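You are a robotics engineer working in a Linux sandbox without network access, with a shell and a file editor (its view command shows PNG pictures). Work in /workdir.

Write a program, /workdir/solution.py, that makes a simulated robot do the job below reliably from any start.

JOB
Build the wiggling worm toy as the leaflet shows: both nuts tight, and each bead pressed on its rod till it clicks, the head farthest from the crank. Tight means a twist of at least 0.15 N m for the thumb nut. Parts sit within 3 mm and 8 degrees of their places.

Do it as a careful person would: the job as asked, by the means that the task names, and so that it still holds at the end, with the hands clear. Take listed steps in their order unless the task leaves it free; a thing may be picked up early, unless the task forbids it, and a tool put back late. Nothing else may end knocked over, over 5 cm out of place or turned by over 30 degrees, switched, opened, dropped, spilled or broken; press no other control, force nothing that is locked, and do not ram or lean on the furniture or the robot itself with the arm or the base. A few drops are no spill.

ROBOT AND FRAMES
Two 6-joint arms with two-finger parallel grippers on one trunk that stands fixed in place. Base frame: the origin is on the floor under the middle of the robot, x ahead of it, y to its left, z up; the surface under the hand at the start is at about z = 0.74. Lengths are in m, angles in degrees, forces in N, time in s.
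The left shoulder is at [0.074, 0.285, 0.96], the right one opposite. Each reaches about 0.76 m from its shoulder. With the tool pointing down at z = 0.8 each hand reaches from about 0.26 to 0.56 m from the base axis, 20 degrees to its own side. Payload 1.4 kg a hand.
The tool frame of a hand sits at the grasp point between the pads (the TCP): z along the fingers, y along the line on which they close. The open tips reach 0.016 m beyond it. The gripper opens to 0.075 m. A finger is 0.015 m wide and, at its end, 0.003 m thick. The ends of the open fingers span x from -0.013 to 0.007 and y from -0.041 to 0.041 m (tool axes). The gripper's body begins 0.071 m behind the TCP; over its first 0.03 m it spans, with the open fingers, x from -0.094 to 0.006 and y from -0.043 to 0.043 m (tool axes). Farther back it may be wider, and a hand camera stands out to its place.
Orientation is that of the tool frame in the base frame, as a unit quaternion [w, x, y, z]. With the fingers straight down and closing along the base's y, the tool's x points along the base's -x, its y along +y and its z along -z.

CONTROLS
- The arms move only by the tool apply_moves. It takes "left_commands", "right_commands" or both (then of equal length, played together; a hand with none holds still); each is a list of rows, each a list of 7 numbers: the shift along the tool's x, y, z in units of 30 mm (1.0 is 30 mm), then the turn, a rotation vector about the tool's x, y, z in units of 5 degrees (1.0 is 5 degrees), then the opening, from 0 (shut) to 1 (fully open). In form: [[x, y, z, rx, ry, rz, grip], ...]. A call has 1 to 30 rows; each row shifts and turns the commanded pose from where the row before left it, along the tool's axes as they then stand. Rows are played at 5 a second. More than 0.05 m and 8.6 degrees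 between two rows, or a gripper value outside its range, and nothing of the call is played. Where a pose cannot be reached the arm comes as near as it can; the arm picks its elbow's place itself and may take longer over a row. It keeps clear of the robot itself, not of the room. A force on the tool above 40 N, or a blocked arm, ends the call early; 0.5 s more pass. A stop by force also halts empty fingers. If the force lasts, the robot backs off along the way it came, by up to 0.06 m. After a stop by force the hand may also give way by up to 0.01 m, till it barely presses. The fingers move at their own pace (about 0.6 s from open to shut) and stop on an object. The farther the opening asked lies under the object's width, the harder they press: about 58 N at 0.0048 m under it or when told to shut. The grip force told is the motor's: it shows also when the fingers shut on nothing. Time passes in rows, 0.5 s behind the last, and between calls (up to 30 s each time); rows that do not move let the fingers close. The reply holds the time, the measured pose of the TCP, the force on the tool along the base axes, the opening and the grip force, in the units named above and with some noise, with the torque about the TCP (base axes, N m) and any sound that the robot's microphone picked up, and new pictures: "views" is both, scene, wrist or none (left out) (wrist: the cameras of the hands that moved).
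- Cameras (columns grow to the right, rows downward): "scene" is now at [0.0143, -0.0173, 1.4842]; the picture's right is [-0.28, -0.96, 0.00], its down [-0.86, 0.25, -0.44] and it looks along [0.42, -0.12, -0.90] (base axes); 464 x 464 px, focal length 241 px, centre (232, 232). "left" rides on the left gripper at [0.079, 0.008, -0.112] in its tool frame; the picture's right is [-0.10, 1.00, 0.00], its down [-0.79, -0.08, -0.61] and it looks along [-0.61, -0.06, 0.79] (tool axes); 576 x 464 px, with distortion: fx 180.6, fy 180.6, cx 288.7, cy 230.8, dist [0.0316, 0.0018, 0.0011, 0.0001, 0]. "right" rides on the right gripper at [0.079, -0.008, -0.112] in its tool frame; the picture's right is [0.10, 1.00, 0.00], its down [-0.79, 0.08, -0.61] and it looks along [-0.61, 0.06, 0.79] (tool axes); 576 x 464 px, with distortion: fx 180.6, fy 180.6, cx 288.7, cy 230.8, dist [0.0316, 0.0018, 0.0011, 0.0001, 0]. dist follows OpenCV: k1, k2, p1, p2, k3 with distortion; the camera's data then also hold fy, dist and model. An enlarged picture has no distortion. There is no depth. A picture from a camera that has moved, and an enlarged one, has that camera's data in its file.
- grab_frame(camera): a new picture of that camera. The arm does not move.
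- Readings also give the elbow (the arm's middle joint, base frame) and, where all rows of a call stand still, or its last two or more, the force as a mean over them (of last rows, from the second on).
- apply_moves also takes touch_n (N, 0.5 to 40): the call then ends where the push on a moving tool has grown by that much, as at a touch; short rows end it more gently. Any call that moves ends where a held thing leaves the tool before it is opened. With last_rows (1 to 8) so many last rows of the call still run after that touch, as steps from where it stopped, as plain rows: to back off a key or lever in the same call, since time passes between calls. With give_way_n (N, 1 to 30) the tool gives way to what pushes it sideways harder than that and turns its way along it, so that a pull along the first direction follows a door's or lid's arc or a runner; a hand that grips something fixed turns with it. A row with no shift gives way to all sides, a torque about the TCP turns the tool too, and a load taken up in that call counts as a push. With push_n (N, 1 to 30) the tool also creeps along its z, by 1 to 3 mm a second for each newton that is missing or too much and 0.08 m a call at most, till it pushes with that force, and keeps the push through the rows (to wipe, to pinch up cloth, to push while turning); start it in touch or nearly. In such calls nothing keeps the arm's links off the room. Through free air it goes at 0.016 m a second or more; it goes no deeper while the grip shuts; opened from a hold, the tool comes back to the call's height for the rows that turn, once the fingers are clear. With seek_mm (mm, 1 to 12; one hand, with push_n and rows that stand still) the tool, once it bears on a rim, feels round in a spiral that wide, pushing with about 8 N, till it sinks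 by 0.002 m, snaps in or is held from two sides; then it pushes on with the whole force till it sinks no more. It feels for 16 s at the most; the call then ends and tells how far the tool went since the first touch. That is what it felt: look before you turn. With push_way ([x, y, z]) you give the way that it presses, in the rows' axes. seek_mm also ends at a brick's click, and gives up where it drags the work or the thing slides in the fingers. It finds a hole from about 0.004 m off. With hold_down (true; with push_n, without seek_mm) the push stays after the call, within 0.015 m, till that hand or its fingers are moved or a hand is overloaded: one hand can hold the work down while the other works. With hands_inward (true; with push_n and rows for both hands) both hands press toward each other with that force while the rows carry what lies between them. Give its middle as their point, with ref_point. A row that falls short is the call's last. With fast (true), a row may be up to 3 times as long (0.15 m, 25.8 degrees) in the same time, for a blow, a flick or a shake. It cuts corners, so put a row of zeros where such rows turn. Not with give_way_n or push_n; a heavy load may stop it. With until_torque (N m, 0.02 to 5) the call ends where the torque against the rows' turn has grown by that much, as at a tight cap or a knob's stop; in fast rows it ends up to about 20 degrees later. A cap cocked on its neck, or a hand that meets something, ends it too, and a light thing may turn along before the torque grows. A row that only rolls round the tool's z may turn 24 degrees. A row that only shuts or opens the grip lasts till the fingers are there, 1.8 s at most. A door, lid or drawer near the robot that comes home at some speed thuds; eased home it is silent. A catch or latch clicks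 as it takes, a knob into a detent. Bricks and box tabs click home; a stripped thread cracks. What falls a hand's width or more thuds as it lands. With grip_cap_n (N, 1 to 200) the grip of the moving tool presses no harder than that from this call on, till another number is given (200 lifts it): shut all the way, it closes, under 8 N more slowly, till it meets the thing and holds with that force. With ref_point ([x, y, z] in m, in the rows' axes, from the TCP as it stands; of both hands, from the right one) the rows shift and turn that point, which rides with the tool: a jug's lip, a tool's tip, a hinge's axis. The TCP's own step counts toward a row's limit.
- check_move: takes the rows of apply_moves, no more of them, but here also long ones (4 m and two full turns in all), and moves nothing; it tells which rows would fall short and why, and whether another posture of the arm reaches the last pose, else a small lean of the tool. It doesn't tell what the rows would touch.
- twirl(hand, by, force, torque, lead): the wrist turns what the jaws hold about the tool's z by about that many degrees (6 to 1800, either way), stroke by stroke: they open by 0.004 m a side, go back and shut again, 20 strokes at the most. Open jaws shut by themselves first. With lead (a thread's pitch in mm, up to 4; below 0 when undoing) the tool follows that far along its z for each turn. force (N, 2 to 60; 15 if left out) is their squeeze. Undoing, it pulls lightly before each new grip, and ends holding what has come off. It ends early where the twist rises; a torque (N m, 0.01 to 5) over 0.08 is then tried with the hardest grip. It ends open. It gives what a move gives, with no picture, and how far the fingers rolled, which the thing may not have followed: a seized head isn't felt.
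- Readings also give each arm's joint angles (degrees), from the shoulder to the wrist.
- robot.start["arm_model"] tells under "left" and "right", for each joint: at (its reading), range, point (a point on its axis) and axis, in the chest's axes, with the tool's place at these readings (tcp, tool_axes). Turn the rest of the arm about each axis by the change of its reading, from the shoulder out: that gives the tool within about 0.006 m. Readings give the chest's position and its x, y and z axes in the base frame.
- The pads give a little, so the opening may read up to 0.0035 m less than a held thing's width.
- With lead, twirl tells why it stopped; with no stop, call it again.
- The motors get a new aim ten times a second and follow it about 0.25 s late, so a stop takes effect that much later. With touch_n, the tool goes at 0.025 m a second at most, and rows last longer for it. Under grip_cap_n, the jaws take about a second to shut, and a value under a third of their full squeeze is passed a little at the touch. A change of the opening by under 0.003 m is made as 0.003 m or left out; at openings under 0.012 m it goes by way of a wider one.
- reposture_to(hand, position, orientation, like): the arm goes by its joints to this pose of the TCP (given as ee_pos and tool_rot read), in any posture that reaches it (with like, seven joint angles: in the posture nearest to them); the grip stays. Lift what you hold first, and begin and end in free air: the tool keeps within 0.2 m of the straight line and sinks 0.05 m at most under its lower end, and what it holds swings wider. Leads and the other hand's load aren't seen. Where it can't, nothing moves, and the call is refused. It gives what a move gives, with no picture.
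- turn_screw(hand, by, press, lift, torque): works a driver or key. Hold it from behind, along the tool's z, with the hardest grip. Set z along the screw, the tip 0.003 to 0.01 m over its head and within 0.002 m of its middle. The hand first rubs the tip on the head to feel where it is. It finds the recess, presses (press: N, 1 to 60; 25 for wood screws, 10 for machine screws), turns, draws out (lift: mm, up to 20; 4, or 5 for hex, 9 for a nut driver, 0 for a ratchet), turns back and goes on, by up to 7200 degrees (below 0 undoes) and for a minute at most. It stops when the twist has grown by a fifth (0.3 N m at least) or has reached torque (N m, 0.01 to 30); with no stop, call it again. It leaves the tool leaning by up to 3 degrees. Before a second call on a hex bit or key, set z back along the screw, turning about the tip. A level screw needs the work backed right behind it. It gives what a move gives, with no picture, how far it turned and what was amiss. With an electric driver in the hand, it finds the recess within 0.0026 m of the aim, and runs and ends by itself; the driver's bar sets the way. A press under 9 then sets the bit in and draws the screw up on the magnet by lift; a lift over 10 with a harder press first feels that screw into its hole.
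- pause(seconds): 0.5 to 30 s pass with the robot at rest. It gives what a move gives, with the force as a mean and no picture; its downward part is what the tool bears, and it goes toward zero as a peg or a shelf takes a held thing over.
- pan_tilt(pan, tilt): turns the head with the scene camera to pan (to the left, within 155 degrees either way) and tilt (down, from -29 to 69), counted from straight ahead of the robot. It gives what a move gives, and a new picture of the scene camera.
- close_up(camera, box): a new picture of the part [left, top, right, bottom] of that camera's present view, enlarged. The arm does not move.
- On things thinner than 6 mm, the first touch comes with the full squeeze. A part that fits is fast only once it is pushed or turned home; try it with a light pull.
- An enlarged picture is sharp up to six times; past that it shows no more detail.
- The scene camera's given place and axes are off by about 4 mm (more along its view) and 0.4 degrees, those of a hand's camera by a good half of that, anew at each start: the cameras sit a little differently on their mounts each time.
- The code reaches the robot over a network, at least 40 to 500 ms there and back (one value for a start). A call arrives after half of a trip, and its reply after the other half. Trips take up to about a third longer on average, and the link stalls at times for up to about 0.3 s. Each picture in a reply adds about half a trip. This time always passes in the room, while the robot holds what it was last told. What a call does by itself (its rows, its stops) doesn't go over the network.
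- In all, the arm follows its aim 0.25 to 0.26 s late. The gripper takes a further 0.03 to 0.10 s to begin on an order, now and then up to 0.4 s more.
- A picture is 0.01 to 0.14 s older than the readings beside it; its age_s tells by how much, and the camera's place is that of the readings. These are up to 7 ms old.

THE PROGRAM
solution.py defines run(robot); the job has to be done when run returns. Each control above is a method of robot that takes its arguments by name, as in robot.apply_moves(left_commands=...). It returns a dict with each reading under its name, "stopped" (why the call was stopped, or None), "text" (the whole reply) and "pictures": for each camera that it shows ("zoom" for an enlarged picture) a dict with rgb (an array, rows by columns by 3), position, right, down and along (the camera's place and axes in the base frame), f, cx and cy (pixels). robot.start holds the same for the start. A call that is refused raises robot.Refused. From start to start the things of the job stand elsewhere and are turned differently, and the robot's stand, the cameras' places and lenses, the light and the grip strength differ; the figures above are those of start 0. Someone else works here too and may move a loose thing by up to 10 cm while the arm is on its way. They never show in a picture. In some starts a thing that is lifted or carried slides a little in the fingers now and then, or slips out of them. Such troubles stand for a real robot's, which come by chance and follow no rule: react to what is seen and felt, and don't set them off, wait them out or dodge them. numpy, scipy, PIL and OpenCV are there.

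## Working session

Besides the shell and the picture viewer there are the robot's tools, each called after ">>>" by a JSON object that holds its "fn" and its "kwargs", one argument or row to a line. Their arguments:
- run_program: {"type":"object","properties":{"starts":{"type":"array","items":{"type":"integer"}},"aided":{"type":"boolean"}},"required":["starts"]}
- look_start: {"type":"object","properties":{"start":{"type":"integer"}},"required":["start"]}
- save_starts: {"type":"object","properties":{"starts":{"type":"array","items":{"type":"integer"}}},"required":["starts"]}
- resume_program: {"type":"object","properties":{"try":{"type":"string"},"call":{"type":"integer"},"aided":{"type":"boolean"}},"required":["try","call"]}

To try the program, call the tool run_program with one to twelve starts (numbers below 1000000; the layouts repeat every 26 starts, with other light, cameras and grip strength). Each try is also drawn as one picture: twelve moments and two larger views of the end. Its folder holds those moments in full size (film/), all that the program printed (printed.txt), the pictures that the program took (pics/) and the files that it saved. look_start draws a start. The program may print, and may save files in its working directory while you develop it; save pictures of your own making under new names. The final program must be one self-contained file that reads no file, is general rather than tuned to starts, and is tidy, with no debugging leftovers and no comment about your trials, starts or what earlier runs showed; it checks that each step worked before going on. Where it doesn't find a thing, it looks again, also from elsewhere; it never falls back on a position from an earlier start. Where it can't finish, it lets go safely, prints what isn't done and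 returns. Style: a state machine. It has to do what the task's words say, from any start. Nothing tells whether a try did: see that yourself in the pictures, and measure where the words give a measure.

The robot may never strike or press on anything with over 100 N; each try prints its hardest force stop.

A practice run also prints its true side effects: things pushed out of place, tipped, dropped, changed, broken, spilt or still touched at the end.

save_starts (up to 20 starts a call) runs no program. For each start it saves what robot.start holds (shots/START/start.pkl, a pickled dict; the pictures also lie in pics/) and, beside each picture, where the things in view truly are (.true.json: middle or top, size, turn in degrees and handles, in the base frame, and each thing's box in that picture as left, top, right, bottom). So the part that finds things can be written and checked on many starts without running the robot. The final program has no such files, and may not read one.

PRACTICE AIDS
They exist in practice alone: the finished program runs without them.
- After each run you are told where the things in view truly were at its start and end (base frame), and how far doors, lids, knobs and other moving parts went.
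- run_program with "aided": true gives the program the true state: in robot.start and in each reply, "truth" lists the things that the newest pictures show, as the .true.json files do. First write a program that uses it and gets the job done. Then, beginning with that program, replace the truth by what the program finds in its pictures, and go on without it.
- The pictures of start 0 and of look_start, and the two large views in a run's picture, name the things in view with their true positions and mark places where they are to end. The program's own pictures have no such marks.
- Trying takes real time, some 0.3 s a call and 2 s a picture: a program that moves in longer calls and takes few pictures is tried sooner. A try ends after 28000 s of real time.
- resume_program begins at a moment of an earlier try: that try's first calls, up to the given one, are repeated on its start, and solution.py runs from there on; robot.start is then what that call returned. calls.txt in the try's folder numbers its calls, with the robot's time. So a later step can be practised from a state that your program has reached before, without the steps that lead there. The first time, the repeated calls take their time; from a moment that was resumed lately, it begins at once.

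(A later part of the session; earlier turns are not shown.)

```bash
cd /workdir && ls -la . src exp tools && wc -l src/*.py
```

```text
.:
total 120
drwxr-xr-x 11 agent agent  4096 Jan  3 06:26 .
drwxr-xr-x 22 root  root   4096 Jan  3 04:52 ..
drwxr-xr-x  2 agent agent  4096 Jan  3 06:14 exp
drwxr-xr-x  2 agent agent  4096 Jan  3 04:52 pics
drwxr-xr-x 36 agent agent  4096 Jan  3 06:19 runs
drwxr-xr-x 28 agent agent  4096 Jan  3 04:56 shots
-rw-r--r--  1 agent agent 66957 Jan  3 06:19 solution.py
drwxr-xr-x  2 agent agent  4096 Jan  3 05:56 src
drwxr-xr-x  2 agent agent  4096 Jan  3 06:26 src_old
drwxr-xr-x  3 agent agent  4096 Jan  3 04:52 start0
drwxr-xr-x  2 agent agent  4096 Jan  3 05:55 tools
drwxr-xr-x  2 agent agent  4096 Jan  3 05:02 v

exp:
total 72
drwxr-xr-x  2 agent agent 4096 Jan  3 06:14 .
drwxr-xr-x 11 agent agent 4096 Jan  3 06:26 ..
-rw-r--r--  1 agent agent 1441 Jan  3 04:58 base0.py
-rw-r--r--  1 agent agent 1170 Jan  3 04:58 e1.py
-rw-r--r--  1 agent agent 2515 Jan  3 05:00 e2.py
-rw-r--r--  1 agent agent 1476 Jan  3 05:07 e3.py
-rw-r--r--  1 agent agent 2177 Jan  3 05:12 e4.py
-rw-r--r--  1 agent agent 1024 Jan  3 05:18 e5.py
-rw-r--r--  1 agent agent 2680 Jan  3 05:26 x1.py
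-rw-r--r--  1 agent agent 1384 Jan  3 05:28 x2.py
-rw-r--r--  1 agent agent 2043 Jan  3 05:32 x3.py
-rw-r--r--  1 agent agent 5537 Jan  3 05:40 y0.py
-rw-r--r--  1 agent agent  671 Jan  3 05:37 y1.py
-rw-r--r--  1 agent agent 1648 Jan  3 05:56 y2.py
-rw-r--r--  1 agent agent 1725 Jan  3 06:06 y3.py
-rw-r--r--  1 agent agent  870 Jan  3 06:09 y4.py
-rw-r--r--  1 agent agent 1601 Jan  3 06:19 y5.py

src:
total 88
drwxr-xr-x  2 agent agent  4096 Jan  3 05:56 .
drwxr-xr-x 11 agent agent  4096 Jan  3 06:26 ..
-rw-r--r--  1 agent agent 17154 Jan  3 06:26 arm.py
-rw-r--r--  1 agent agent  2497 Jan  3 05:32 dev.py
-rw-r--r--  1 agent agent 12150 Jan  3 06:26 find.py
-rw-r--r--  1 agent agent  5790 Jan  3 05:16 fit.py
-rw-r--r--  1 agent agent  5835 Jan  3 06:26 kin.py
-rw-r--r--  1 agent agent  7484 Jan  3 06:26 kit.py
-rw-r--r--  1 agent agent  4497 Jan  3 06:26 plan.py
-rw-r--r--  1 agent agent  8870 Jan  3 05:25 view.py

tools:
total 168
drwxr-xr-x  2 agent agent  4096 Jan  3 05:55 .
drwxr-xr-x 11 agent agent  4096 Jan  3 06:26 ..
-rw-r--r--  1 agent agent   569 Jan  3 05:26 build.py
-rw-r--r--  1 agent agent  1464 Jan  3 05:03 d.py
-rw-r--r--  1 agent agent  1164 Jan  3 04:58 kin0.py
-rwxr-xr-x  1 agent agent   148 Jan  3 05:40 lg
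-rw-r--r--  1 agent agent 64277 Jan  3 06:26 lib.py
-rw-r--r--  1 agent agent   639 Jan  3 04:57 mont.py
-rw-r--r--  1 agent agent  1313 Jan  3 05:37 show.py
-rw-r--r--  1 agent agent  4010 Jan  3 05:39 sites.pkl
-rw-r--r--  1 agent agent  1183 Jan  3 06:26 t.py
-rw-r--r--  1 agent agent  1485 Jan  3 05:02 t1.py
-rw-r--r--  1 agent agent  1800 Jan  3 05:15 t10.py
-rw-r--r--  1 agent agent  1247 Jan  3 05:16 t11.py
-rw-r--r--  1 agent agent  1026 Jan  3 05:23 t12.py
-rw-r--r--  1 agent agent  1452 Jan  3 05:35 t13.py
-rw-r--r--  1 agent agent  1030 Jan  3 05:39 t14.py
-rw-r--r--  1 agent agent  2420 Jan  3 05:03 t2.py
-rw-r--r--  1 agent agent  1623 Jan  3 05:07 t3.py
-rw-r--r--  1 agent agent   850 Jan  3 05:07 t4.py
-rw-r--r--  1 agent agent  1047 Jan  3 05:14 t5.py
-rw-r--r--  1 agent agent  1768 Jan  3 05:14 t6.py
-rw-r--r--  1 agent agent   572 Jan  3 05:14 t7.py
-rw-r--r--  1 agent agent  1246 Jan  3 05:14 t8.py
-rw-r--r--  1 agent agent  1712 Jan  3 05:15 t9.py
-rw-r--r--  1 agent agent   763 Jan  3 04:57 truths.py
-rw-r--r--  1 agent agent  1591 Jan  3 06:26 v.py
  322 src/arm.py
   64 src/dev.py
  239 src/find.py
  118 src/fit.py
  159 src/kin.py
  169 src/kit.py
   83 src/plan.py
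  187 src/view.py
 1341 total
```

```bash
cd /workdir && cat src/kin.py src/dev.py src/view.py
```

```text
import collections
import itertools

import cv2
import numpy as np
from scipy.spatial.transform import Rotation

# ---------------------------------------------------------------- geometry
EX, EY, EZ = np.eye(3)
DOWN = np.diag([-1.0, 1.0, -1.0])


def vec(*a):
    return np.array(a, float)


def norm(v):
    return float(np.linalg.norm(v))


def unit(v):
    return np.asarray(v, float) / max(norm(v), 1e-12)


def rot(v):
    """Rotation matrix of a rotation vector in radians."""
    return cv2.Rodrigues(np.asarray(v, float).reshape(3, 1))[0]


def turn(axis, degrees):
    return rot(unit(axis) * np.radians(degrees))


def rotvec(R):
    return Rotation.from_matrix(R).as_rotvec()


def angle(a, b):
    return float(np.degrees(np.arccos(np.clip(unit(a) @ unit(b), -1, 1))))


def swing(a, b):
    """The shortest rotation that takes direction a to direction b."""
    n = np.cross(unit(a), unit(b))
    return turn(n, angle(a, b)) if norm(n) > 1e-9 else np.eye(3)


def wrap(degrees, period=360.0):
    return (degrees + period / 2) % period - period / 2


class Pose:
    """A rigid transform, or an array of them."""

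    def __init__(self, R=None, p=(0, 0, 0)):
        self.R = np.eye(3) if R is None else np.array(R, float)
        self.p = np.array(p, float)

    def __matmul__(self, other):
        if isinstance(other, Pose):
            R = self.R @ other.R
            return Pose(1.5 * R - 0.5 * R @ R.swapaxes(-1, -2) @ R, (self.R @ other.p[..., None])[..., 0] + self.p)
        other = np.asarray(other, float)
        return other @ self.R.swapaxes(-1, -2) + (self.p if other.ndim == 1 else self.p[..., None, :])

    def __getitem__(self, index):
        return Pose(self.R[index], self.p[index])

    def inv(self):
        back = self.R.swapaxes(-1, -2)
        return Pose(back, -(back @ self.p[..., None])[..., 0])

    def shifted(self, d):
        return Pose(self.R, self.p + d)

    def turned(self, R, about=None):
        about = self.p if about is None else about
        return Pose(R @ self.R, about + R @ (self.p - about))

    def towards(self, other, s):
        return Pose(rot(s * rotvec(other.R @ self.R.T)) @ self.R, self.p + s * (other.p - self.p))

    def gap(self, other):
        """Distance (m) and angle (degrees) to another pose."""
        return norm(other.p - self.p), np.degrees(norm(rotvec(other.R @ self.R.T)))


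def stacked(poses):
    poses = list(poses)
    return Pose(np.reshape([pose.R for pose in poses], (-1, 3, 3)), np.reshape([pose.p for pose in poses], (-1, 3)))


def heading(pose):
    """By how many degrees a pose is turned about the vertical."""
    return float(np.degrees(np.arctan2(pose.R[1, 0], pose.R[0, 0])))


def tool_axes(yaw, pitch):
    """Fingers down, pitched about the closing line, then turned about the vertical."""
    return turn(EZ, yaw) @ turn(EY, -pitch) @ DOWN


# ---------------------------------------------------------------- kinematics
class Chain:
    """One arm's joints; angles are in degrees, without the robot's idle third reading."""
    UPPER, FORE, DROP, OUT = 0.264, vec(0.245, 0, 0.060), 0.074, 0.020
    TOOL = vec(0.044, 0, 0.1663)
    LOW = vec(-148, -20, 24, -88, 2, -118)
    HIGH = vec(173, 118, 175, 88, 178, 118)
    ZERO = vec(0, 0, 90, 90, 90, 0)

    def __init__(self, side):
        self.sign = -1.0 if side == "left" else 1.0
        self.base = vec(0.06, -0.3 * self.sign, 0.96)
        self.axes = [self.sign * EZ, EY, EY, EY, -self.sign * EX, -self.sign * EZ]
        self.links = [self.OUT * EX, self.UPPER * EZ, self.FORE, -self.DROP * EZ, 0 * EZ, DOWN @ self.TOOL]

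    def joints(self, q):
        """Points and axes of the joints, and the tool's pose."""
        R, p, points, axes = np.eye(3), self.base, [], []
        for axis, link, a in zip(self.axes, self.links, np.radians(q - self.ZERO)):
            points.append(p)
            axes.append(R @ axis)
            R = R @ rot(axis * a)
            p = p + R @ link
        return np.array(points), np.array(axes), Pose(R @ DOWN, p)

    def pose(self, q):
        return self.joints(q)[2]

    def jacobian(self, q):
        points, axes, tool = self.joints(q)
        return np.vstack([np.cross(axes, tool.p - points).T, axes.T])

    def solve(self, T):
        """Joint angles for a pose, and by how much (m) the arm is short of full stretch."""
        x, y, z = (T.p - T.R @ self.TOOL - self.base).T
        a1 = np.arctan2(y, x)
        hand = (T.R @ DOWN).T
        ahead, left = (np.cos(a) * hand[:, 0] + np.sin(a) * hand[:, 1] for a in (a1, a1 + np.pi / 2))
        pitch = np.arctan2(ahead[2], hand[2, 2])
        a5, a6 = -np.arcsin(np.clip(left[2], -1, 1)), np.arctan2(left[0], left[1])
        r, z = np.hypot(x, y) - self.OUT + self.DROP * np.sin(pitch), z + self.DROP * np.cos(pitch)
        d, fore = np.hypot(r, z), norm(self.FORE)
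        bend = np.arccos(np.clip((d * d - self.UPPER ** 2 - fore ** 2) / (2 * self.UPPER * fore), -1, 1))
        a2 = np.arctan2(r, z) - np.arctan2(fore * np.sin(bend), self.UPPER + fore * np.cos(bend))
        a3 = bend - np.arctan2(self.FORE[0], self.FORE[2])
        s = self.sign
        return np.degrees([s * a1, a2, a3, pitch - a2 - a3, -s * a5, -s * a6]).T + self.ZERO, self.UPPER + fore - d

    def forearm(self, q):
        """Balls (x, y, z, radius) that fill the lower half of the forearm."""
        a1, a2, a3 = np.radians(q - self.ZERO).T[:3]
        slant, balls = a2 + a3 + np.arctan2(self.FORE[0], self.FORE[2]), []
        for length in norm(self.FORE) * vec(1, 0.8, 0.6):
            r = self.OUT + self.UPPER * np.sin(a2) + length * np.sin(slant)
            z = self.UPPER * np.cos(a2) + length * np.cos(slant)
            balls.append(np.stack([r * np.cos(a1), self.sign * r * np.sin(a1), z, 0 * z + 0.042], -1))
        return np.stack(balls, -2) + np.r_[self.base, 0]


import os, pickle, sys, time
np.set_printoptions(precision=2, suppress=True, linewidth=200, legacy="1.25")
_LOG = {"f": None, "n": 0, "calls": 0, "t": 0.0, "truth": None}


def log(*a):
    a = [round(float(x), 3) if isinstance(x, (float, np.floating)) else x for x in a]
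    print(f"[{_LOG['calls']} {_LOG['t']:.0f}]", *a, file=_LOG["f"] or sys.stdout, flush=True)


class Spy:
    def __init__(self, robot):
        self._r = robot
        _LOG["f"] = open("log.txt", "w")
        _LOG["truth"] = robot.start.get("truth")
        os.makedirs("dbg", exist_ok=True)

    def __getattr__(self, name):
        f = getattr(self._r, name)
        if name in ("start", "Refused"):
            return f

        def call(**kw):
            r = f(**kw)
            _LOG["calls"] += 1
            _LOG["t"] = r.get("t", _LOG["t"])
            if r.get("truth"):
                _LOG["truth"] = r["truth"]
            known = ("t:", "stops so far", "left_", "right_", "chest", "head pan", "left joints", "right joints")
            extra = [l for l in r["text"].splitlines() if not l.startswith(known)]
            if extra and name not in ("close_up", "pan_tilt", "grab_frame"):
                log("   TEXT", " | ".join(extra)[:400])
            return r
        return call


def dbg(tag, views, fit=None, pts=None, **extra):
    """Saves views (with poses) for offline work."""
    views = views if isinstance(views, (list, tuple)) else [views]
    if _LOG["f"] is None:
        return
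    out = []
    for v in views:
        marks = None
        if fit is not None and getattr(fit, "count", 0):
            k = 0
            for w, rows, found in fit.marks:
                if w is v:
                    marks = (found, fit.good[k:k + len(rows)])
                k += len(rows)
        out.append(dict(jpg=cv2.imencode(".jpg", v.rgb[..., ::-1], [cv2.IMWRITE_JPEG_QUALITY, 96, cv2.IMWRITE_JPEG_SAMPLING_FACTOR, cv2.IMWRITE_JPEG_SAMPLING_FACTOR_444])[1], f=v.f, c=v.c, R=v.pose.R, p=v.pose.p,
                        blocked=np.packbits(v.blocked > 0.5), marks=marks, pts=pts))
    extra = {k: (v.R, v.p) if isinstance(v, Pose) else v for k, v in extra.items()}
    pickle.dump((out, extra), open(f"dbg/{_LOG['calls']:04d}_{tag}.pkl", "wb"))


def truth_near(p):
    T = _LOG["truth"]
    if not T:
        return None
    t = min(T, key=lambda t: norm(np.array(t["centre"]) - p))
    return t["name"], (np.array(t["centre"]) - p) * 1e3, {k: v for k, v in t.items() if k in ("yaw", "tilt", "turn")}


# ---------------------------------------------------------------- pictures
MAT_Z, TABLE_Z, GRID = 0.749, 0.740, 0.05


class View:
    """An enlarged (pinhole) picture and its camera's pose: x right, y down, z along the view."""

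    def __init__(self, picture):
        self.rgb = np.asarray(picture["rgb"])
        self.h, self.w = self.rgb.shape[:2]
        self.f = float(picture["f"])
        self.c = vec(picture["cx"], picture["cy"]) - 0.5
        u, _, vt = np.linalg.svd(np.array([picture[k] for k in ("right", "down", "along")]).T)
        self.told = Pose(u @ vt, picture["position"])
        self.pose = self.told
        self.img = cv2.GaussianBlur(self.rgb.astype(np.float32), (0, 0), 0.7)
        self.hue, self.sat, self.val = cv2.split(cv2.cvtColor(self.img / 255, cv2.COLOR_RGB2HSV))
        self.blocked = np.zeros((self.h, self.w), np.float32)

    def project(self, X):
        c = (np.asarray(X, float) - self.pose.p) @ self.pose.R
        return self.f * c[..., :2] / np.maximum(c[..., 2:], 1e-4) + self.c

    def rays(self, uv):
        xy = (np.asarray(uv, float) - self.c) / self.f
        d = np.concatenate([xy, np.ones_like(xy[..., :1])], -1) @ self.pose.R.T
        return d / np.linalg.norm(d, axis=-1, keepdims=True)

    def on_level(self, uv, z):
        d = self.rays(uv)
        return self.pose.p + d * (z - self.pose.p[2]) / np.minimum(d[..., 2:], -1e-3)

    def scale(self, X):
        """Pixels per metre at a point."""
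        return self.f / np.maximum((np.asarray(X) - self.pose.p) @ self.pose.R[:, 2], 1e-3)

    def inside(self, uv, margin=2.0):
        uv = np.asarray(uv)
        return np.all((uv >= margin) & (uv <= vec(self.w, self.h) - 1 - margin), -1)

    def sample(self, uv, image=None):
        image = self.img if image is None else image
        uv = np.clip(uv, 0, vec(self.w, self.h) - 1.001)
        i = uv.astype(int)
        x, y, fx, fy = i[..., 0], i[..., 1], (uv - i)[..., 0], (uv - i)[..., 1]
        if image.ndim == 3:
            fx, fy = fx[..., None], fy[..., None]
        return ((image[y, x] * (1 - fx) + image[y, x + 1] * fx) * (1 - fy)
                + (image[y + 1, x] * (1 - fx) + image[y + 1, x + 1] * fx) * fy)

    def plan(self, centre, half, step, image=None):
        """The picture laid out on a level plane: rows run along -x, columns along -y."""
        a, b = (np.arange(h, -h, -step) for h in half)
        X = np.stack(np.broadcast_arrays(a[:, None], b[None, :], 0.0), -1) + centre
        uv = self.project(X)
        return self.sample(uv, image), self.inside(uv), X

    def block(self, points):
        """Marks what a convex piece of the robot with these corners hides."""
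        hull = cv2.convexHull(np.clip(self.project(points), -2e4, 2e4).round().astype(np.int32))
        cv2.fillConvexPoly(self.blocked, hull, 1.0)
        cv2.polylines(self.blocked, [hull], True, 1.0, 7)

    def mat_mask(self):
        return (self.hue > 118) & (self.hue < 185) & (self.sat > 0.16) & (self.sat < 0.62) & (self.val > 0.1)


class Camera:
    def __init__(self, robot, name):
        picture = robot.start["pictures"][name]
        self.robot, self.name, self.first = robot, name, View(picture)

    def view(self, way, focal):
        """An enlarged picture with about this focal length, round a direction in the camera's axes."""
        size = vec(self.first.w, self.first.h)
        half = size / 2 * np.clip(self.first.f / focal, 1 / 6, 0.98)
        middle = self.first.c + self.first.f * way[:2] / max(way[2], 0.2 * norm(way))
        middle = np.clip(middle, half + 1, size - half - 1)
        box = [round(float(x), 2) for x in (*(middle - half), *(middle + half))]
        return View(self.robot.close_up(camera=self.name, box=box)["pictures"]["zoom"])


def shrink(mask, n):
    return cv2.erode(mask.astype(np.uint8), cv2.getStructuringElement(cv2.MORPH_ELLIPSE, (2 * n + 1,) * 2)) > 0


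def grow(mask, n):
    return ~shrink(~mask, n)


def grid_points(view):
    """Points on the mat's printed lines: places, normals (pixels) and how much ink they hold."""
    ok = shrink(grow(shrink(view.mat_mask(), 1), 3), 7)
    grey = np.log(view.img[..., 0] + view.img[..., 1] + view.img[..., 2] + 10)
    g = cv2.GaussianBlur(grey, (0, 0), 1.1)
    gx, gy = (cv2.Sobel(g, -1, *k, scale=0.125) for k in ((1, 0), (0, 1)))
    xx, yy, xy = (cv2.Sobel(g, -1, *k, scale=0.25) for k in ((2, 0), (0, 2), (1, 1)))
    curve = np.hypot((xx - yy) / 2, xy) - (xx + yy) / 2
    a, b = (cv2.GaussianBlur(t, (0, 0), 2.5) for t in (2 * gx * gy, gx * gx - gy * gy))
    power = cv2.GaussianBlur(gx * gx + gy * gy, (0, 0), 2.5)
    theta = np.arctan2(a, b) / 2
    nx, ny = np.cos(theta), np.sin(theta)
    t = (gx * nx + gy * ny) / np.maximum(curve, 1e-6)
    ok &= (np.abs(t) < 0.6) & (curve > 0.012) & (np.hypot(a, b) > 0.6 * power)
    ok[:4], ok[-4:], ok[:, :4], ok[:, -4:] = False, False, False, False
    v, u = np.nonzero(ok)
    n = np.stack([nx[v, u], ny[v, u]], 1).astype(float)
    uv = np.stack([u, v], 1) + t[v, u, None] * n
    ink = view.sample(uv, g) - np.maximum(view.sample(uv + 3.5 * n, g), view.sample(uv - 3.5 * n, g))
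    keep = np.nonzero(ink > max(0.045, 0.45 * np.percentile(ink, 90)))[0] if len(ink) else []
    keep = keep[::1 + len(keep) // 2500]
    return uv[keep], n[keep], ink[keep]


def tukey(r, limit):
    return np.clip(1 - (r / limit) ** 2, 0, None) ** 2


def fit_grid(views, mat, guess, spread=0.02, twist=8.0):
    """Pose of a camera from the mat's grid in its views, near a guess that is good to spread (m) and
    twist (degrees). Gives the pose and its information matrix (shift, turn), or None."""
    rays, planes, focal = [], [], []
    for view in views:
        uv, n, _ = grid_points(view)
        d = np.c_[(uv - view.c) / view.f, np.ones(len(uv))]
        rays.append(d)
        planes.append(np.c_[n, -np.sum(n * d[:, :2], 1)])
        focal.append(np.full(len(uv), view.f))
    rays, planes, focal = np.vstack(rays), np.vstack(planes), np.concatenate(focal)
    start = mat.inv() @ guess
    R, p = start.R, start.p.copy()
    low = (rays @ R[2]) / np.linalg.norm(rays, axis=1) < -0.35
    rays, planes, focal = rays[low], planes[low], focal[low]
    if len(rays) < 80:
        return None
    planes = planes / np.linalg.norm(planes, axis=1, keepdims=True)
    index = np.arange(len(rays))
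    for limit in (0.25, 0.18, 0.12, 0.08, 0.06, 0.05):
        n = planes @ R.T
        along = np.argmin(np.abs(n[:, :2]), 1)
        r, J = n[index, along], np.cross(n, np.eye(3)[along])
        if twist < 1.5:
            break
        w = tukey(r, limit) / 0.1 ** 2
        hold = np.radians(twist) ** -2
        R = rot(-np.linalg.solve(J.T @ (J * w[:, None]) + hold * np.eye(3),
                                 J.T @ (w * r) + hold * rotvec(R @ start.R.T))) @ R
    keep = np.abs(r) < 0.08
    rays, across, focal = rays[keep], 1 - along[keep], focal[keep]
    if min(np.sum(across == 0), np.sum(across == 1)) < 25:
        return None
    index = np.arange(len(rays))
    d = rays @ R.T
    slope = -d[index, across] / d[:, 2]
    bins, found = 50, []
    offsets = wrap(-(np.arange(bins) + 0.5) * GRID / bins, GRID)
    kernel = np.fft.rfft(np.exp(-0.5 * (wrap(np.arange(bins), bins) / 1.2) ** 2))
    for dz in np.arange(-spread * 1.5, spread * 1.5 + 1e-9, min(p[2] / 150, spread / 2)):
        shift, score = vec(0, 0, dz), 0.0
        for k in (0, 1):
            phase = (p[k] + (p[2] + dz) * slope[across == k]) % GRID
            votes = np.fft.irfft(np.fft.rfft(np.histogram(phase, bins, (0, GRID))[0]) * kernel, bins)
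            votes *= np.exp(-0.1 * (offsets / spread) ** 2)
            shift[k], score = offsets[np.argmax(votes)], score + votes.max()
        found.append((score * np.exp(-0.03 * (dz / spread) ** 2), shift))
    p = p + max(found, key=lambda f: f[0])[1]
    hold = np.diag([spread ** -2] * 3 + [np.radians(twist) ** -2] * 3)
    line = np.eye(3)[1 - across]
    for limit in (10, 7, 5, 3.5, 2.5, 1.5, 1.2, 1.0):
        d = rays @ R.T
        to = np.tile(-p, (len(d), 1))
        to[index, across] += GRID * np.round((p[across] - p[2] * d[index, across] / d[:, 2]) / GRID)
        n = np.cross(to, line)
        gain = focal / np.linalg.norm((n @ R)[:, :2], axis=1)
        r = gain * np.sum(n * d, 1)
        J = gain[:, None] * np.c_[-np.cross(line, d), np.cross(d, n)]
        w = tukey(r, limit)
        info = J.T @ (J * w[:, None])
        step = -np.linalg.solve(info + hold, J.T @ (w * r) + hold @ np.r_[p - start.p, rotvec(R @ start.R.T)])
        p, R = p + step[:3], rot(step[3:]) @ R
    good = np.abs(r) < 0.8
    fit_grid.last = (len(r), good.mean(), np.std(r[good]), np.sum(good & (across == 0)), np.sum(good & (across == 1)))  # DEV
    if good.mean() < 0.5 or min(np.sum(good & (across == 0)), np.sum(good & (across == 1))) < 25:
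        return None
    return mat @ Pose(R, p), info
```

```bash
cd /workdir && cat src/fit.py src/kit.py
```

```text
# ---------------------------------------------------------------- fitting shapes to pictures
# An outline is an array of rows: a point on a visible edge, then the edge's direction there.
def edge(a, b, step=0.003):
    n = int(np.clip(round(norm(np.subtract(b, a)) / step), 3, 40)) if step < 1 else int(step)
    s = (np.arange(n) + 0.8) / (n + 0.6)
    return np.c_[np.outer(1 - s, a) + np.outer(s, b), np.tile(unit(np.subtract(b, a)), (n, 1))]


def ring(centre, axis, radius, n=24):
    u = unit(np.cross(axis, EX if abs(unit(axis)[0]) < 0.9 else EY))
    v = np.cross(unit(axis), u)
    a = np.arange(n)[:, None] * 2 * np.pi / n
    return np.c_[centre + radius * (np.cos(a) * u + np.sin(a) * v), np.cos(a) * v - np.sin(a) * u]


def ball_outline(centre, radius, eye, n=72):
    k = (radius / norm(centre - eye)) ** 2
    return ring(centre + k * (eye - centre), eye - centre, radius * np.sqrt(1 - k), n)


def flanks(a, b, radius, eye, n=20):
    """The two sides of a cylinder from a to b."""
    side = radius * unit(np.cross(b - a, a - eye))
    return np.vstack([edge(a + side, b + side, n), edge(b - side, a - side, n)])


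def box_edges(lo, hi, counts=(8, 8, 4)):
    rows = []
    for k in range(3):
        for i in (lo, hi):
            for j in (lo, hi):
                a = np.roll([lo[k], i[(k + 1) % 3], j[(k + 2) % 3]], k)
                rows.append(edge(a, a + (hi[k] - lo[k]) * np.eye(3)[k], counts[k]))
    return np.vstack(rows)


def behind(points, eye, boxes, pad=-0.0003):
    """Which points the boxes (low corner, high corner) hide from the eye."""
    d = eye - points
    d = np.where(np.abs(d) < 1e-9, 1e-9, d)
    hidden = np.zeros(len(points), bool)
    for lo, hi in boxes:
        a, b = (np.subtract(lo, pad) - points) / d, (np.add(hi, pad) - points) / d
        hidden |= np.maximum(np.minimum(a, b).max(1), 0) < np.minimum(np.maximum(a, b).min(1), 1)
    return hidden


def placed(pose, outline):
    return np.c_[pose @ outline[:, :3], outline[:, 3:] @ pose.R.T]


def find_edges(view, outline, reach, colour=None):
    """For each row of an outline the nearest clear edge within reach (m): place, normal and whether
    there is one. With a colour's mask, only edges count that have that colour on at least one side."""
    X = outline[:, :3]
    uv = view.project(X)
    t = view.project(X + 1e-4 * outline[:, 3:]) - uv
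    n = np.c_[t[:, 1], -t[:, 0]] / np.maximum(np.linalg.norm(t, axis=1, keepdims=True), 1e-9)
    span = np.clip(reach * view.scale(X), 2.0, 70.0)
    s = np.arange(-np.ceil(span.max()) - 3, np.ceil(span.max()) + 3.1, 0.5)
    at = uv[:, None] + s[:, None] * n[:, None]
    tone = np.sqrt(view.sample(at) + 4)
    rise = np.linalg.norm(tone[:, 7:-5] - tone[:, 5:-7], axis=2)
    mid = s[6:-6]
    peak = (rise >= np.roll(rise, 1, 1)) & (rise >= np.roll(rise, -1, 1)) & view.inside(at[:, 6:-6], 3)
    peak &= np.abs(mid) < span[:, None] - 0.4
    if colour is not None:
        own = view.sample(at, colour) > 0.5
        peak &= own[:, 11:-1] | own[:, 1:-11]
    score = np.minimum(rise, 0.8 + 0.2 * rise) * peak * (1 - 0.5 * (mid / span[:, None]) ** 2)
    i, k = np.arange(len(X)), np.clip(np.argmax(score, 1), 1, len(mid) - 2)
    a, b, c = rise[i, k - 1], rise[i, k], rise[i, k + 1]
    offset = mid[k] + 0.25 * np.clip((a - c) / np.minimum(a - 2 * b + c, -1e-6), -1, 1)
    return uv + offset[:, None] * n, n, (score[i, k] > 0) & (b > 0.22)


class Fit:
    """Fits the numbers x of a shape to edges in views. shape(x, view) gives its outline and which rows
    face the camera, sight(x, view, points) which of them nothing hides. x stays within about sigma of
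    its first value. The search narrows over reaches (m)."""

    def __init__(self, views, shape, x, sigma, reaches, colour=None, sight=None):
        first, sigma = np.array(x, float), np.asarray(sigma, float)
        self.x = first.copy()
        masks = [colour(v).astype(np.float32) if colour else None for v in views]
        for reach in reaches:
            J, r, limit, self.marks, expected = [], [], [], [], 0
            for view, mask in zip(views, masks):
                outline, seen = shape(self.x, view)
                seen = seen & view.inside(view.project(outline[:, :3]), 4)
                if sight:
                    seen &= sight(self.x, view, outline[:, :3])
                if not seen.any():
                    continue
                expected += seen.sum()
                found, n, ok = find_edges(view, outline[seen], reach, mask)
                rows, found, n = np.nonzero(seen)[0][ok], found[ok], n[ok]
                uv = view.project(outline[rows, :3])
                moved = [view.project(shape(self.x + d, view)[0][rows, :3]) for d in 1e-6 * np.eye(len(first))]
                J.append(np.stack([np.sum((m - uv) * n, 1) for m in moved], 1) / 1e-6)
                r.append(np.sum((uv - found) * n, 1))
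                limit.append(np.clip(reach * view.scale(outline[rows, :3]), 1.6, 70.0))
                self.marks.append((view, rows, found))
            self.share, self.count, self.error = 0.0, 0, sigma
            if not sum(map(len, r)):
                return
            J, r, limit, step = np.vstack(J), np.concatenate(r), np.concatenate(limit), np.zeros(len(first))
            for k in (1.5, 1.0, 0.8, 0.6, 0.5, 0.5):
                w = tukey(r + J @ step, k * limit) / (0.5 * limit) ** 2
                info = J.T @ (J * w[:, None]) + np.diag(sigma ** -2)
                step = -np.linalg.solve(info, J.T @ (w * r) + (self.x - first) / sigma ** 2)
            self.x = self.x + step
            self.good = np.abs(r + J @ step) < 0.5 * limit
            self.count = int(self.good.sum())
            self.share = self.count / expected
            self.error = np.sqrt(np.diag(np.linalg.inv(info)))


# ---------------------------------------------------------------- the kit
# The toy's axes: origin on the mat under the camshaft's middle, x from the card's slots to the back,
# y away from the crank, z up.
def mm(*a):
    return np.array(a, float) / 1000


def mirrored(lo, hi):
    return [(lo, hi), (vec(lo[0], -hi[1], lo[2]), vec(hi[0], -lo[1], hi[2]))]


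BASE = (mm(-45, -162, 0), mm(40, 162, 14))
POSTS = mirrored(mm(-24, 134, 14), mm(24, 158, 73.8))
SLOTS = mirrored(mm(-39, 110, 14), mm(-25, 133, 35.7))
ROD_Y = list(mm(*range(105, -106, -30)))
SHAFT_Z, CAM_R, CAM_HALF, CAM_THROW = 0.044, 0.016, 0.007, 0.006
CAMSHAFT = (mm(-20, -112, 24), mm(20, 112, 64))
CRANK = (mm(-24, -192, 20), mm(24, -158, 72))
RACK = (mm(-107, 203, 0), mm(77, 283, 22))
RACK_HOLES = [mm(x, y, 0) for x in (-90, -40, 10, 60) for y in (219, 267)]
HOLDER = (mm(91, -70, 0), mm(109, 70, 14))
MAT = (mm(-195.4, -332.4, -30), mm(290, 307.6, 0))
TABLE = (mm(-225, -620, -60), mm(450, 600, -9))
LEAFLET = (Pose(turn(EY, 30), mm(129, -12.4, 0)), mm(0, -211, -30), mm(50, 211, 310))
TRUNK = [(mm(-150, -440, 813), mm(167, 440, 852))] + mirrored(mm(0, 245, 850), mm(115, 355, 1000))  # base frame
STUDS = mirrored(mm(-3, 143, 74), mm(3, 149, 107))
STUD_Y, STUD_TOP = (0.146, -0.146), 0.107
BAR_HALF = mm(16, 160, 9)
BAR_TOP = 0.092
CARD_START, CARD_HOME = mm(100, 0, 3), mm(-32, 0, 14)
CARD_HEIGHT, TOOTH = 0.043, 0.0252
NUT_R, NUT_HALF = 0.013, 0.0065
ROD_R, ROD_HALF = 0.004, 0.0425
BEAD_R, BEAD_FLAT, BEAD_SEAT = 0.014, 0.0125, 0.004
BEADS = ("grey", "blue", "head")
THICKNESS = {"card": 0.003, "bar": 0.018, "nut": 0.025, "rod": 2 * ROD_R, **{kind: 2 * BEAD_R for kind in BEADS}}
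FRAME_BOXES = [BASE] + POSTS + SLOTS
TOY_BOXES = FRAME_BOXES + [CRANK, CAMSHAFT]


def cam_middles(phase):
    a = phase + np.arange(8) * np.pi / 3
    return np.c_[CAM_THROW * np.sin(a), ROD_Y, SHAFT_Z + CAM_THROW * np.cos(a)]


def hue_test(low, high, sat, val=0.1):
    return lambda v: ((v.hue - low) % 360 < high - low) & (v.sat > sat) & (v.val > val)


COLOURS = {
    "cam": hue_test(12, 32, 0.68, 0.35),
    "nut": hue_test(-20, 11, 0.38),
    "bar": hue_test(5, 36, 0.3, 0.08),
    "rod": hue_test(18, 52, 0.2, 0.2),
    "card": hue_test(90, 138, 0.38),
    "blue": hue_test(190, 235, 0.42),
    "head": hue_test(36, 64, 0.6, 0.2),
    "grey": lambda v: (v.sat < 0.34) & (v.val > 0.12) & ~v.mat_mask(),
}


class Prism:
    """Outline of an anticlockwise polygon drawn out along z, with round holes (x, y, radius)."""

    def __init__(self, corners, half, step, holes=(), frame=Pose()):
        self.frame, self.half = frame, half
        self.corners = np.c_[np.array(corners), np.zeros(len(corners))]
        self.normals = np.cross(np.roll(self.corners, -1, 0) - self.corners, EZ)
        rows, tags = [], []
        for i, (a, b) in enumerate(zip(self.corners, np.roll(self.corners, -1, 0))):
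            for face in (-1, 0, 1):
                up = half * EZ
                rows.append(edge(a + face * up, b + face * up, step) if face else edge(a - up, a + up, step))
                tags += [(i, face)] * len(rows[-1])
        for x, y, r in holes:
            for face in (-1, 1):
                rows.append(ring(vec(x, y, face * half), EZ, r, 16))
                tags += [(-1, face)] * 16
        self.rows = placed(frame, np.vstack(rows))
        self.side, self.face = np.array(tags).T

    def __call__(self, eye):
        eye = self.frame.inv() @ eye
        shown = np.sum((eye - self.corners) * self.normals, 1) > 0
        rim = (self.face * eye[2] > self.half) | (shown[self.side] & (self.side >= 0))
        return self.rows, np.where(self.face == 0, shown[self.side] != shown[self.side - 1], rim)


def rod_outline(eye):
    ends = [ring(s * (ROD_HALF - 0.00065) * EZ, EZ, ROD_R - 0.0001, 16) for s in (-1, 1)]
    rows = np.vstack([flanks(-0.041 * EZ, 0.041 * EZ, ROD_R, eye, 30)] + ends)
    outer = (rows[:, :2] @ eye[:2]) * (eye[2] - rows[:, 2]) * rows[:, 2] < 0
    return rows, outer | (np.arange(len(rows)) < 60)


def bead_outline(eye):
    rows = ball_outline(np.zeros(3), BEAD_R, eye)
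    return rows, np.ones(len(rows), bool)


def frame_outline(eye):
    rows = [box_edges(*box, (10, 50 if box is BASE else 6, 5)) for box in FRAME_BOXES]
    rows += [flanks(vec(0, y, 0.076), vec(0, y, STUD_TOP), 0.003, eye, 8) for y in STUD_Y]
    return np.vstack(rows), np.ones(sum(map(len, rows)), bool)


OUTLINES = {
    "card": Prism([(-0.126, 0.004), (-0.122, 0), (0.122, 0), (0.126, 0.004)]
                  + [(0.126 - k * TOOTH / 2, 0.028 if k % 2 else CARD_HEIGHT) for k in range(21)],
                  0.0015, 0.005, frame=Pose(np.c_[EY, EZ, EX])),
    "bar": Prism([BAR_HALF[:2] * s for s in ((1, 1), (-1, 1), (-1, -1), (1, -1))], BAR_HALF[2], 0.004,
                 [(0, y, 0.00405) for y in ROD_Y] + [(0, y, 0.0032) for y in STUD_Y]),
    "nut": Prism(ring(np.zeros(3), EZ, NUT_R, 12)[:, :2], NUT_HALF, 0.003, [(0, 0, 0.0032)]),
    "rod": rod_outline, "grey": bead_outline, "blue": bead_outline, "head": bead_outline, "frame": frame_outline,
}

SCREENS = {"bar": (-BAR_HALF, BAR_HALF), "card": (mm(-1.5, -126, 0), mm(1.5, 126, 40))}
# Each part as a rounded box: middle, half sizes, radius.
BULK = {
    "card": (mm(0, 0, 21.5), mm(0, 124.5, 20), 0.0015), "bar": (mm(0, 0, 0), BAR_HALF - 0.003, 0.003),
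    "nut": (mm(0, 0, 0), mm(6, 6, 0), 0.0065), "rod": (mm(0, 0, 0), mm(0, 0, 38.5), ROD_R),
    **{kind: (mm(0, 0, 0), mm(0, 0, 0), BEAD_R) for kind in BEADS},
}


class Part:
    """A part, where it was last seen, and the place on the toy that it has been fitted to."""

    def __init__(self, kind, pose, place=None):
        self.kind, self.pose, self.place = kind, pose, place

    def balls(self):
        """Balls (x, y, z, radius) that stand for the part, in its own axes."""
        middle, half, radius = BULK[self.kind]
        steps = [np.linspace(-h, h, 2 + int(h / 0.006)) if h else [0.0] for h in half]
        points = np.stack(np.meshgrid(*steps), -1).reshape(-1, 3) + middle
        return np.c_[points, np.full(len(points), radius)]


def moved_balls(pose, balls):
    middles = pose @ balls[:, :3]
    return np.concatenate([middles, np.broadcast_to(balls[:, 3:], middles[..., :1].shape)], -1)


class Room:
    """What a hand must keep clear of: boxes (pose, low corner, high corner) and parts."""

    def __init__(self, boxes=(), parts=()):
        boxes = [(Pose(), *box) for box in TRUNK] + list(boxes)
        self.solids = [(pose.R, pose @ ((lo + hi) / 2), (hi - lo) / 2, 0.0) for pose, lo, hi in boxes]
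        self.solids += [(part.pose.R, part.pose @ BULK[part.kind][0], *BULK[part.kind][1:]) for part in parts]

    def clearance(self, balls, enough=0.02):
        """For each set of balls its least gap to the room."""
        def gaps(points, R, middle, half, radius):
            d = np.abs((points - middle) @ R) - half
            return np.linalg.norm(np.maximum(d, 0), axis=-1) + np.minimum(d.max(-1), 0) - radius

        points, radii = balls[..., :3], balls[..., 3]
        least = np.full(len(balls), enough)
        low, high = points.min(0, initial=9), points.max(0, initial=-9)
        middles, spreads = (low + high) / 2, np.linalg.norm(high - low, axis=1) / 2 + radii.max(0, initial=0)
        for solid in self.solids:
            near = gaps(middles, *solid) < spreads + enough
            if near.any():
                least = np.minimum(least, (gaps(points[:, near], *solid) - radii[:, near]).min(1))
        return least
```

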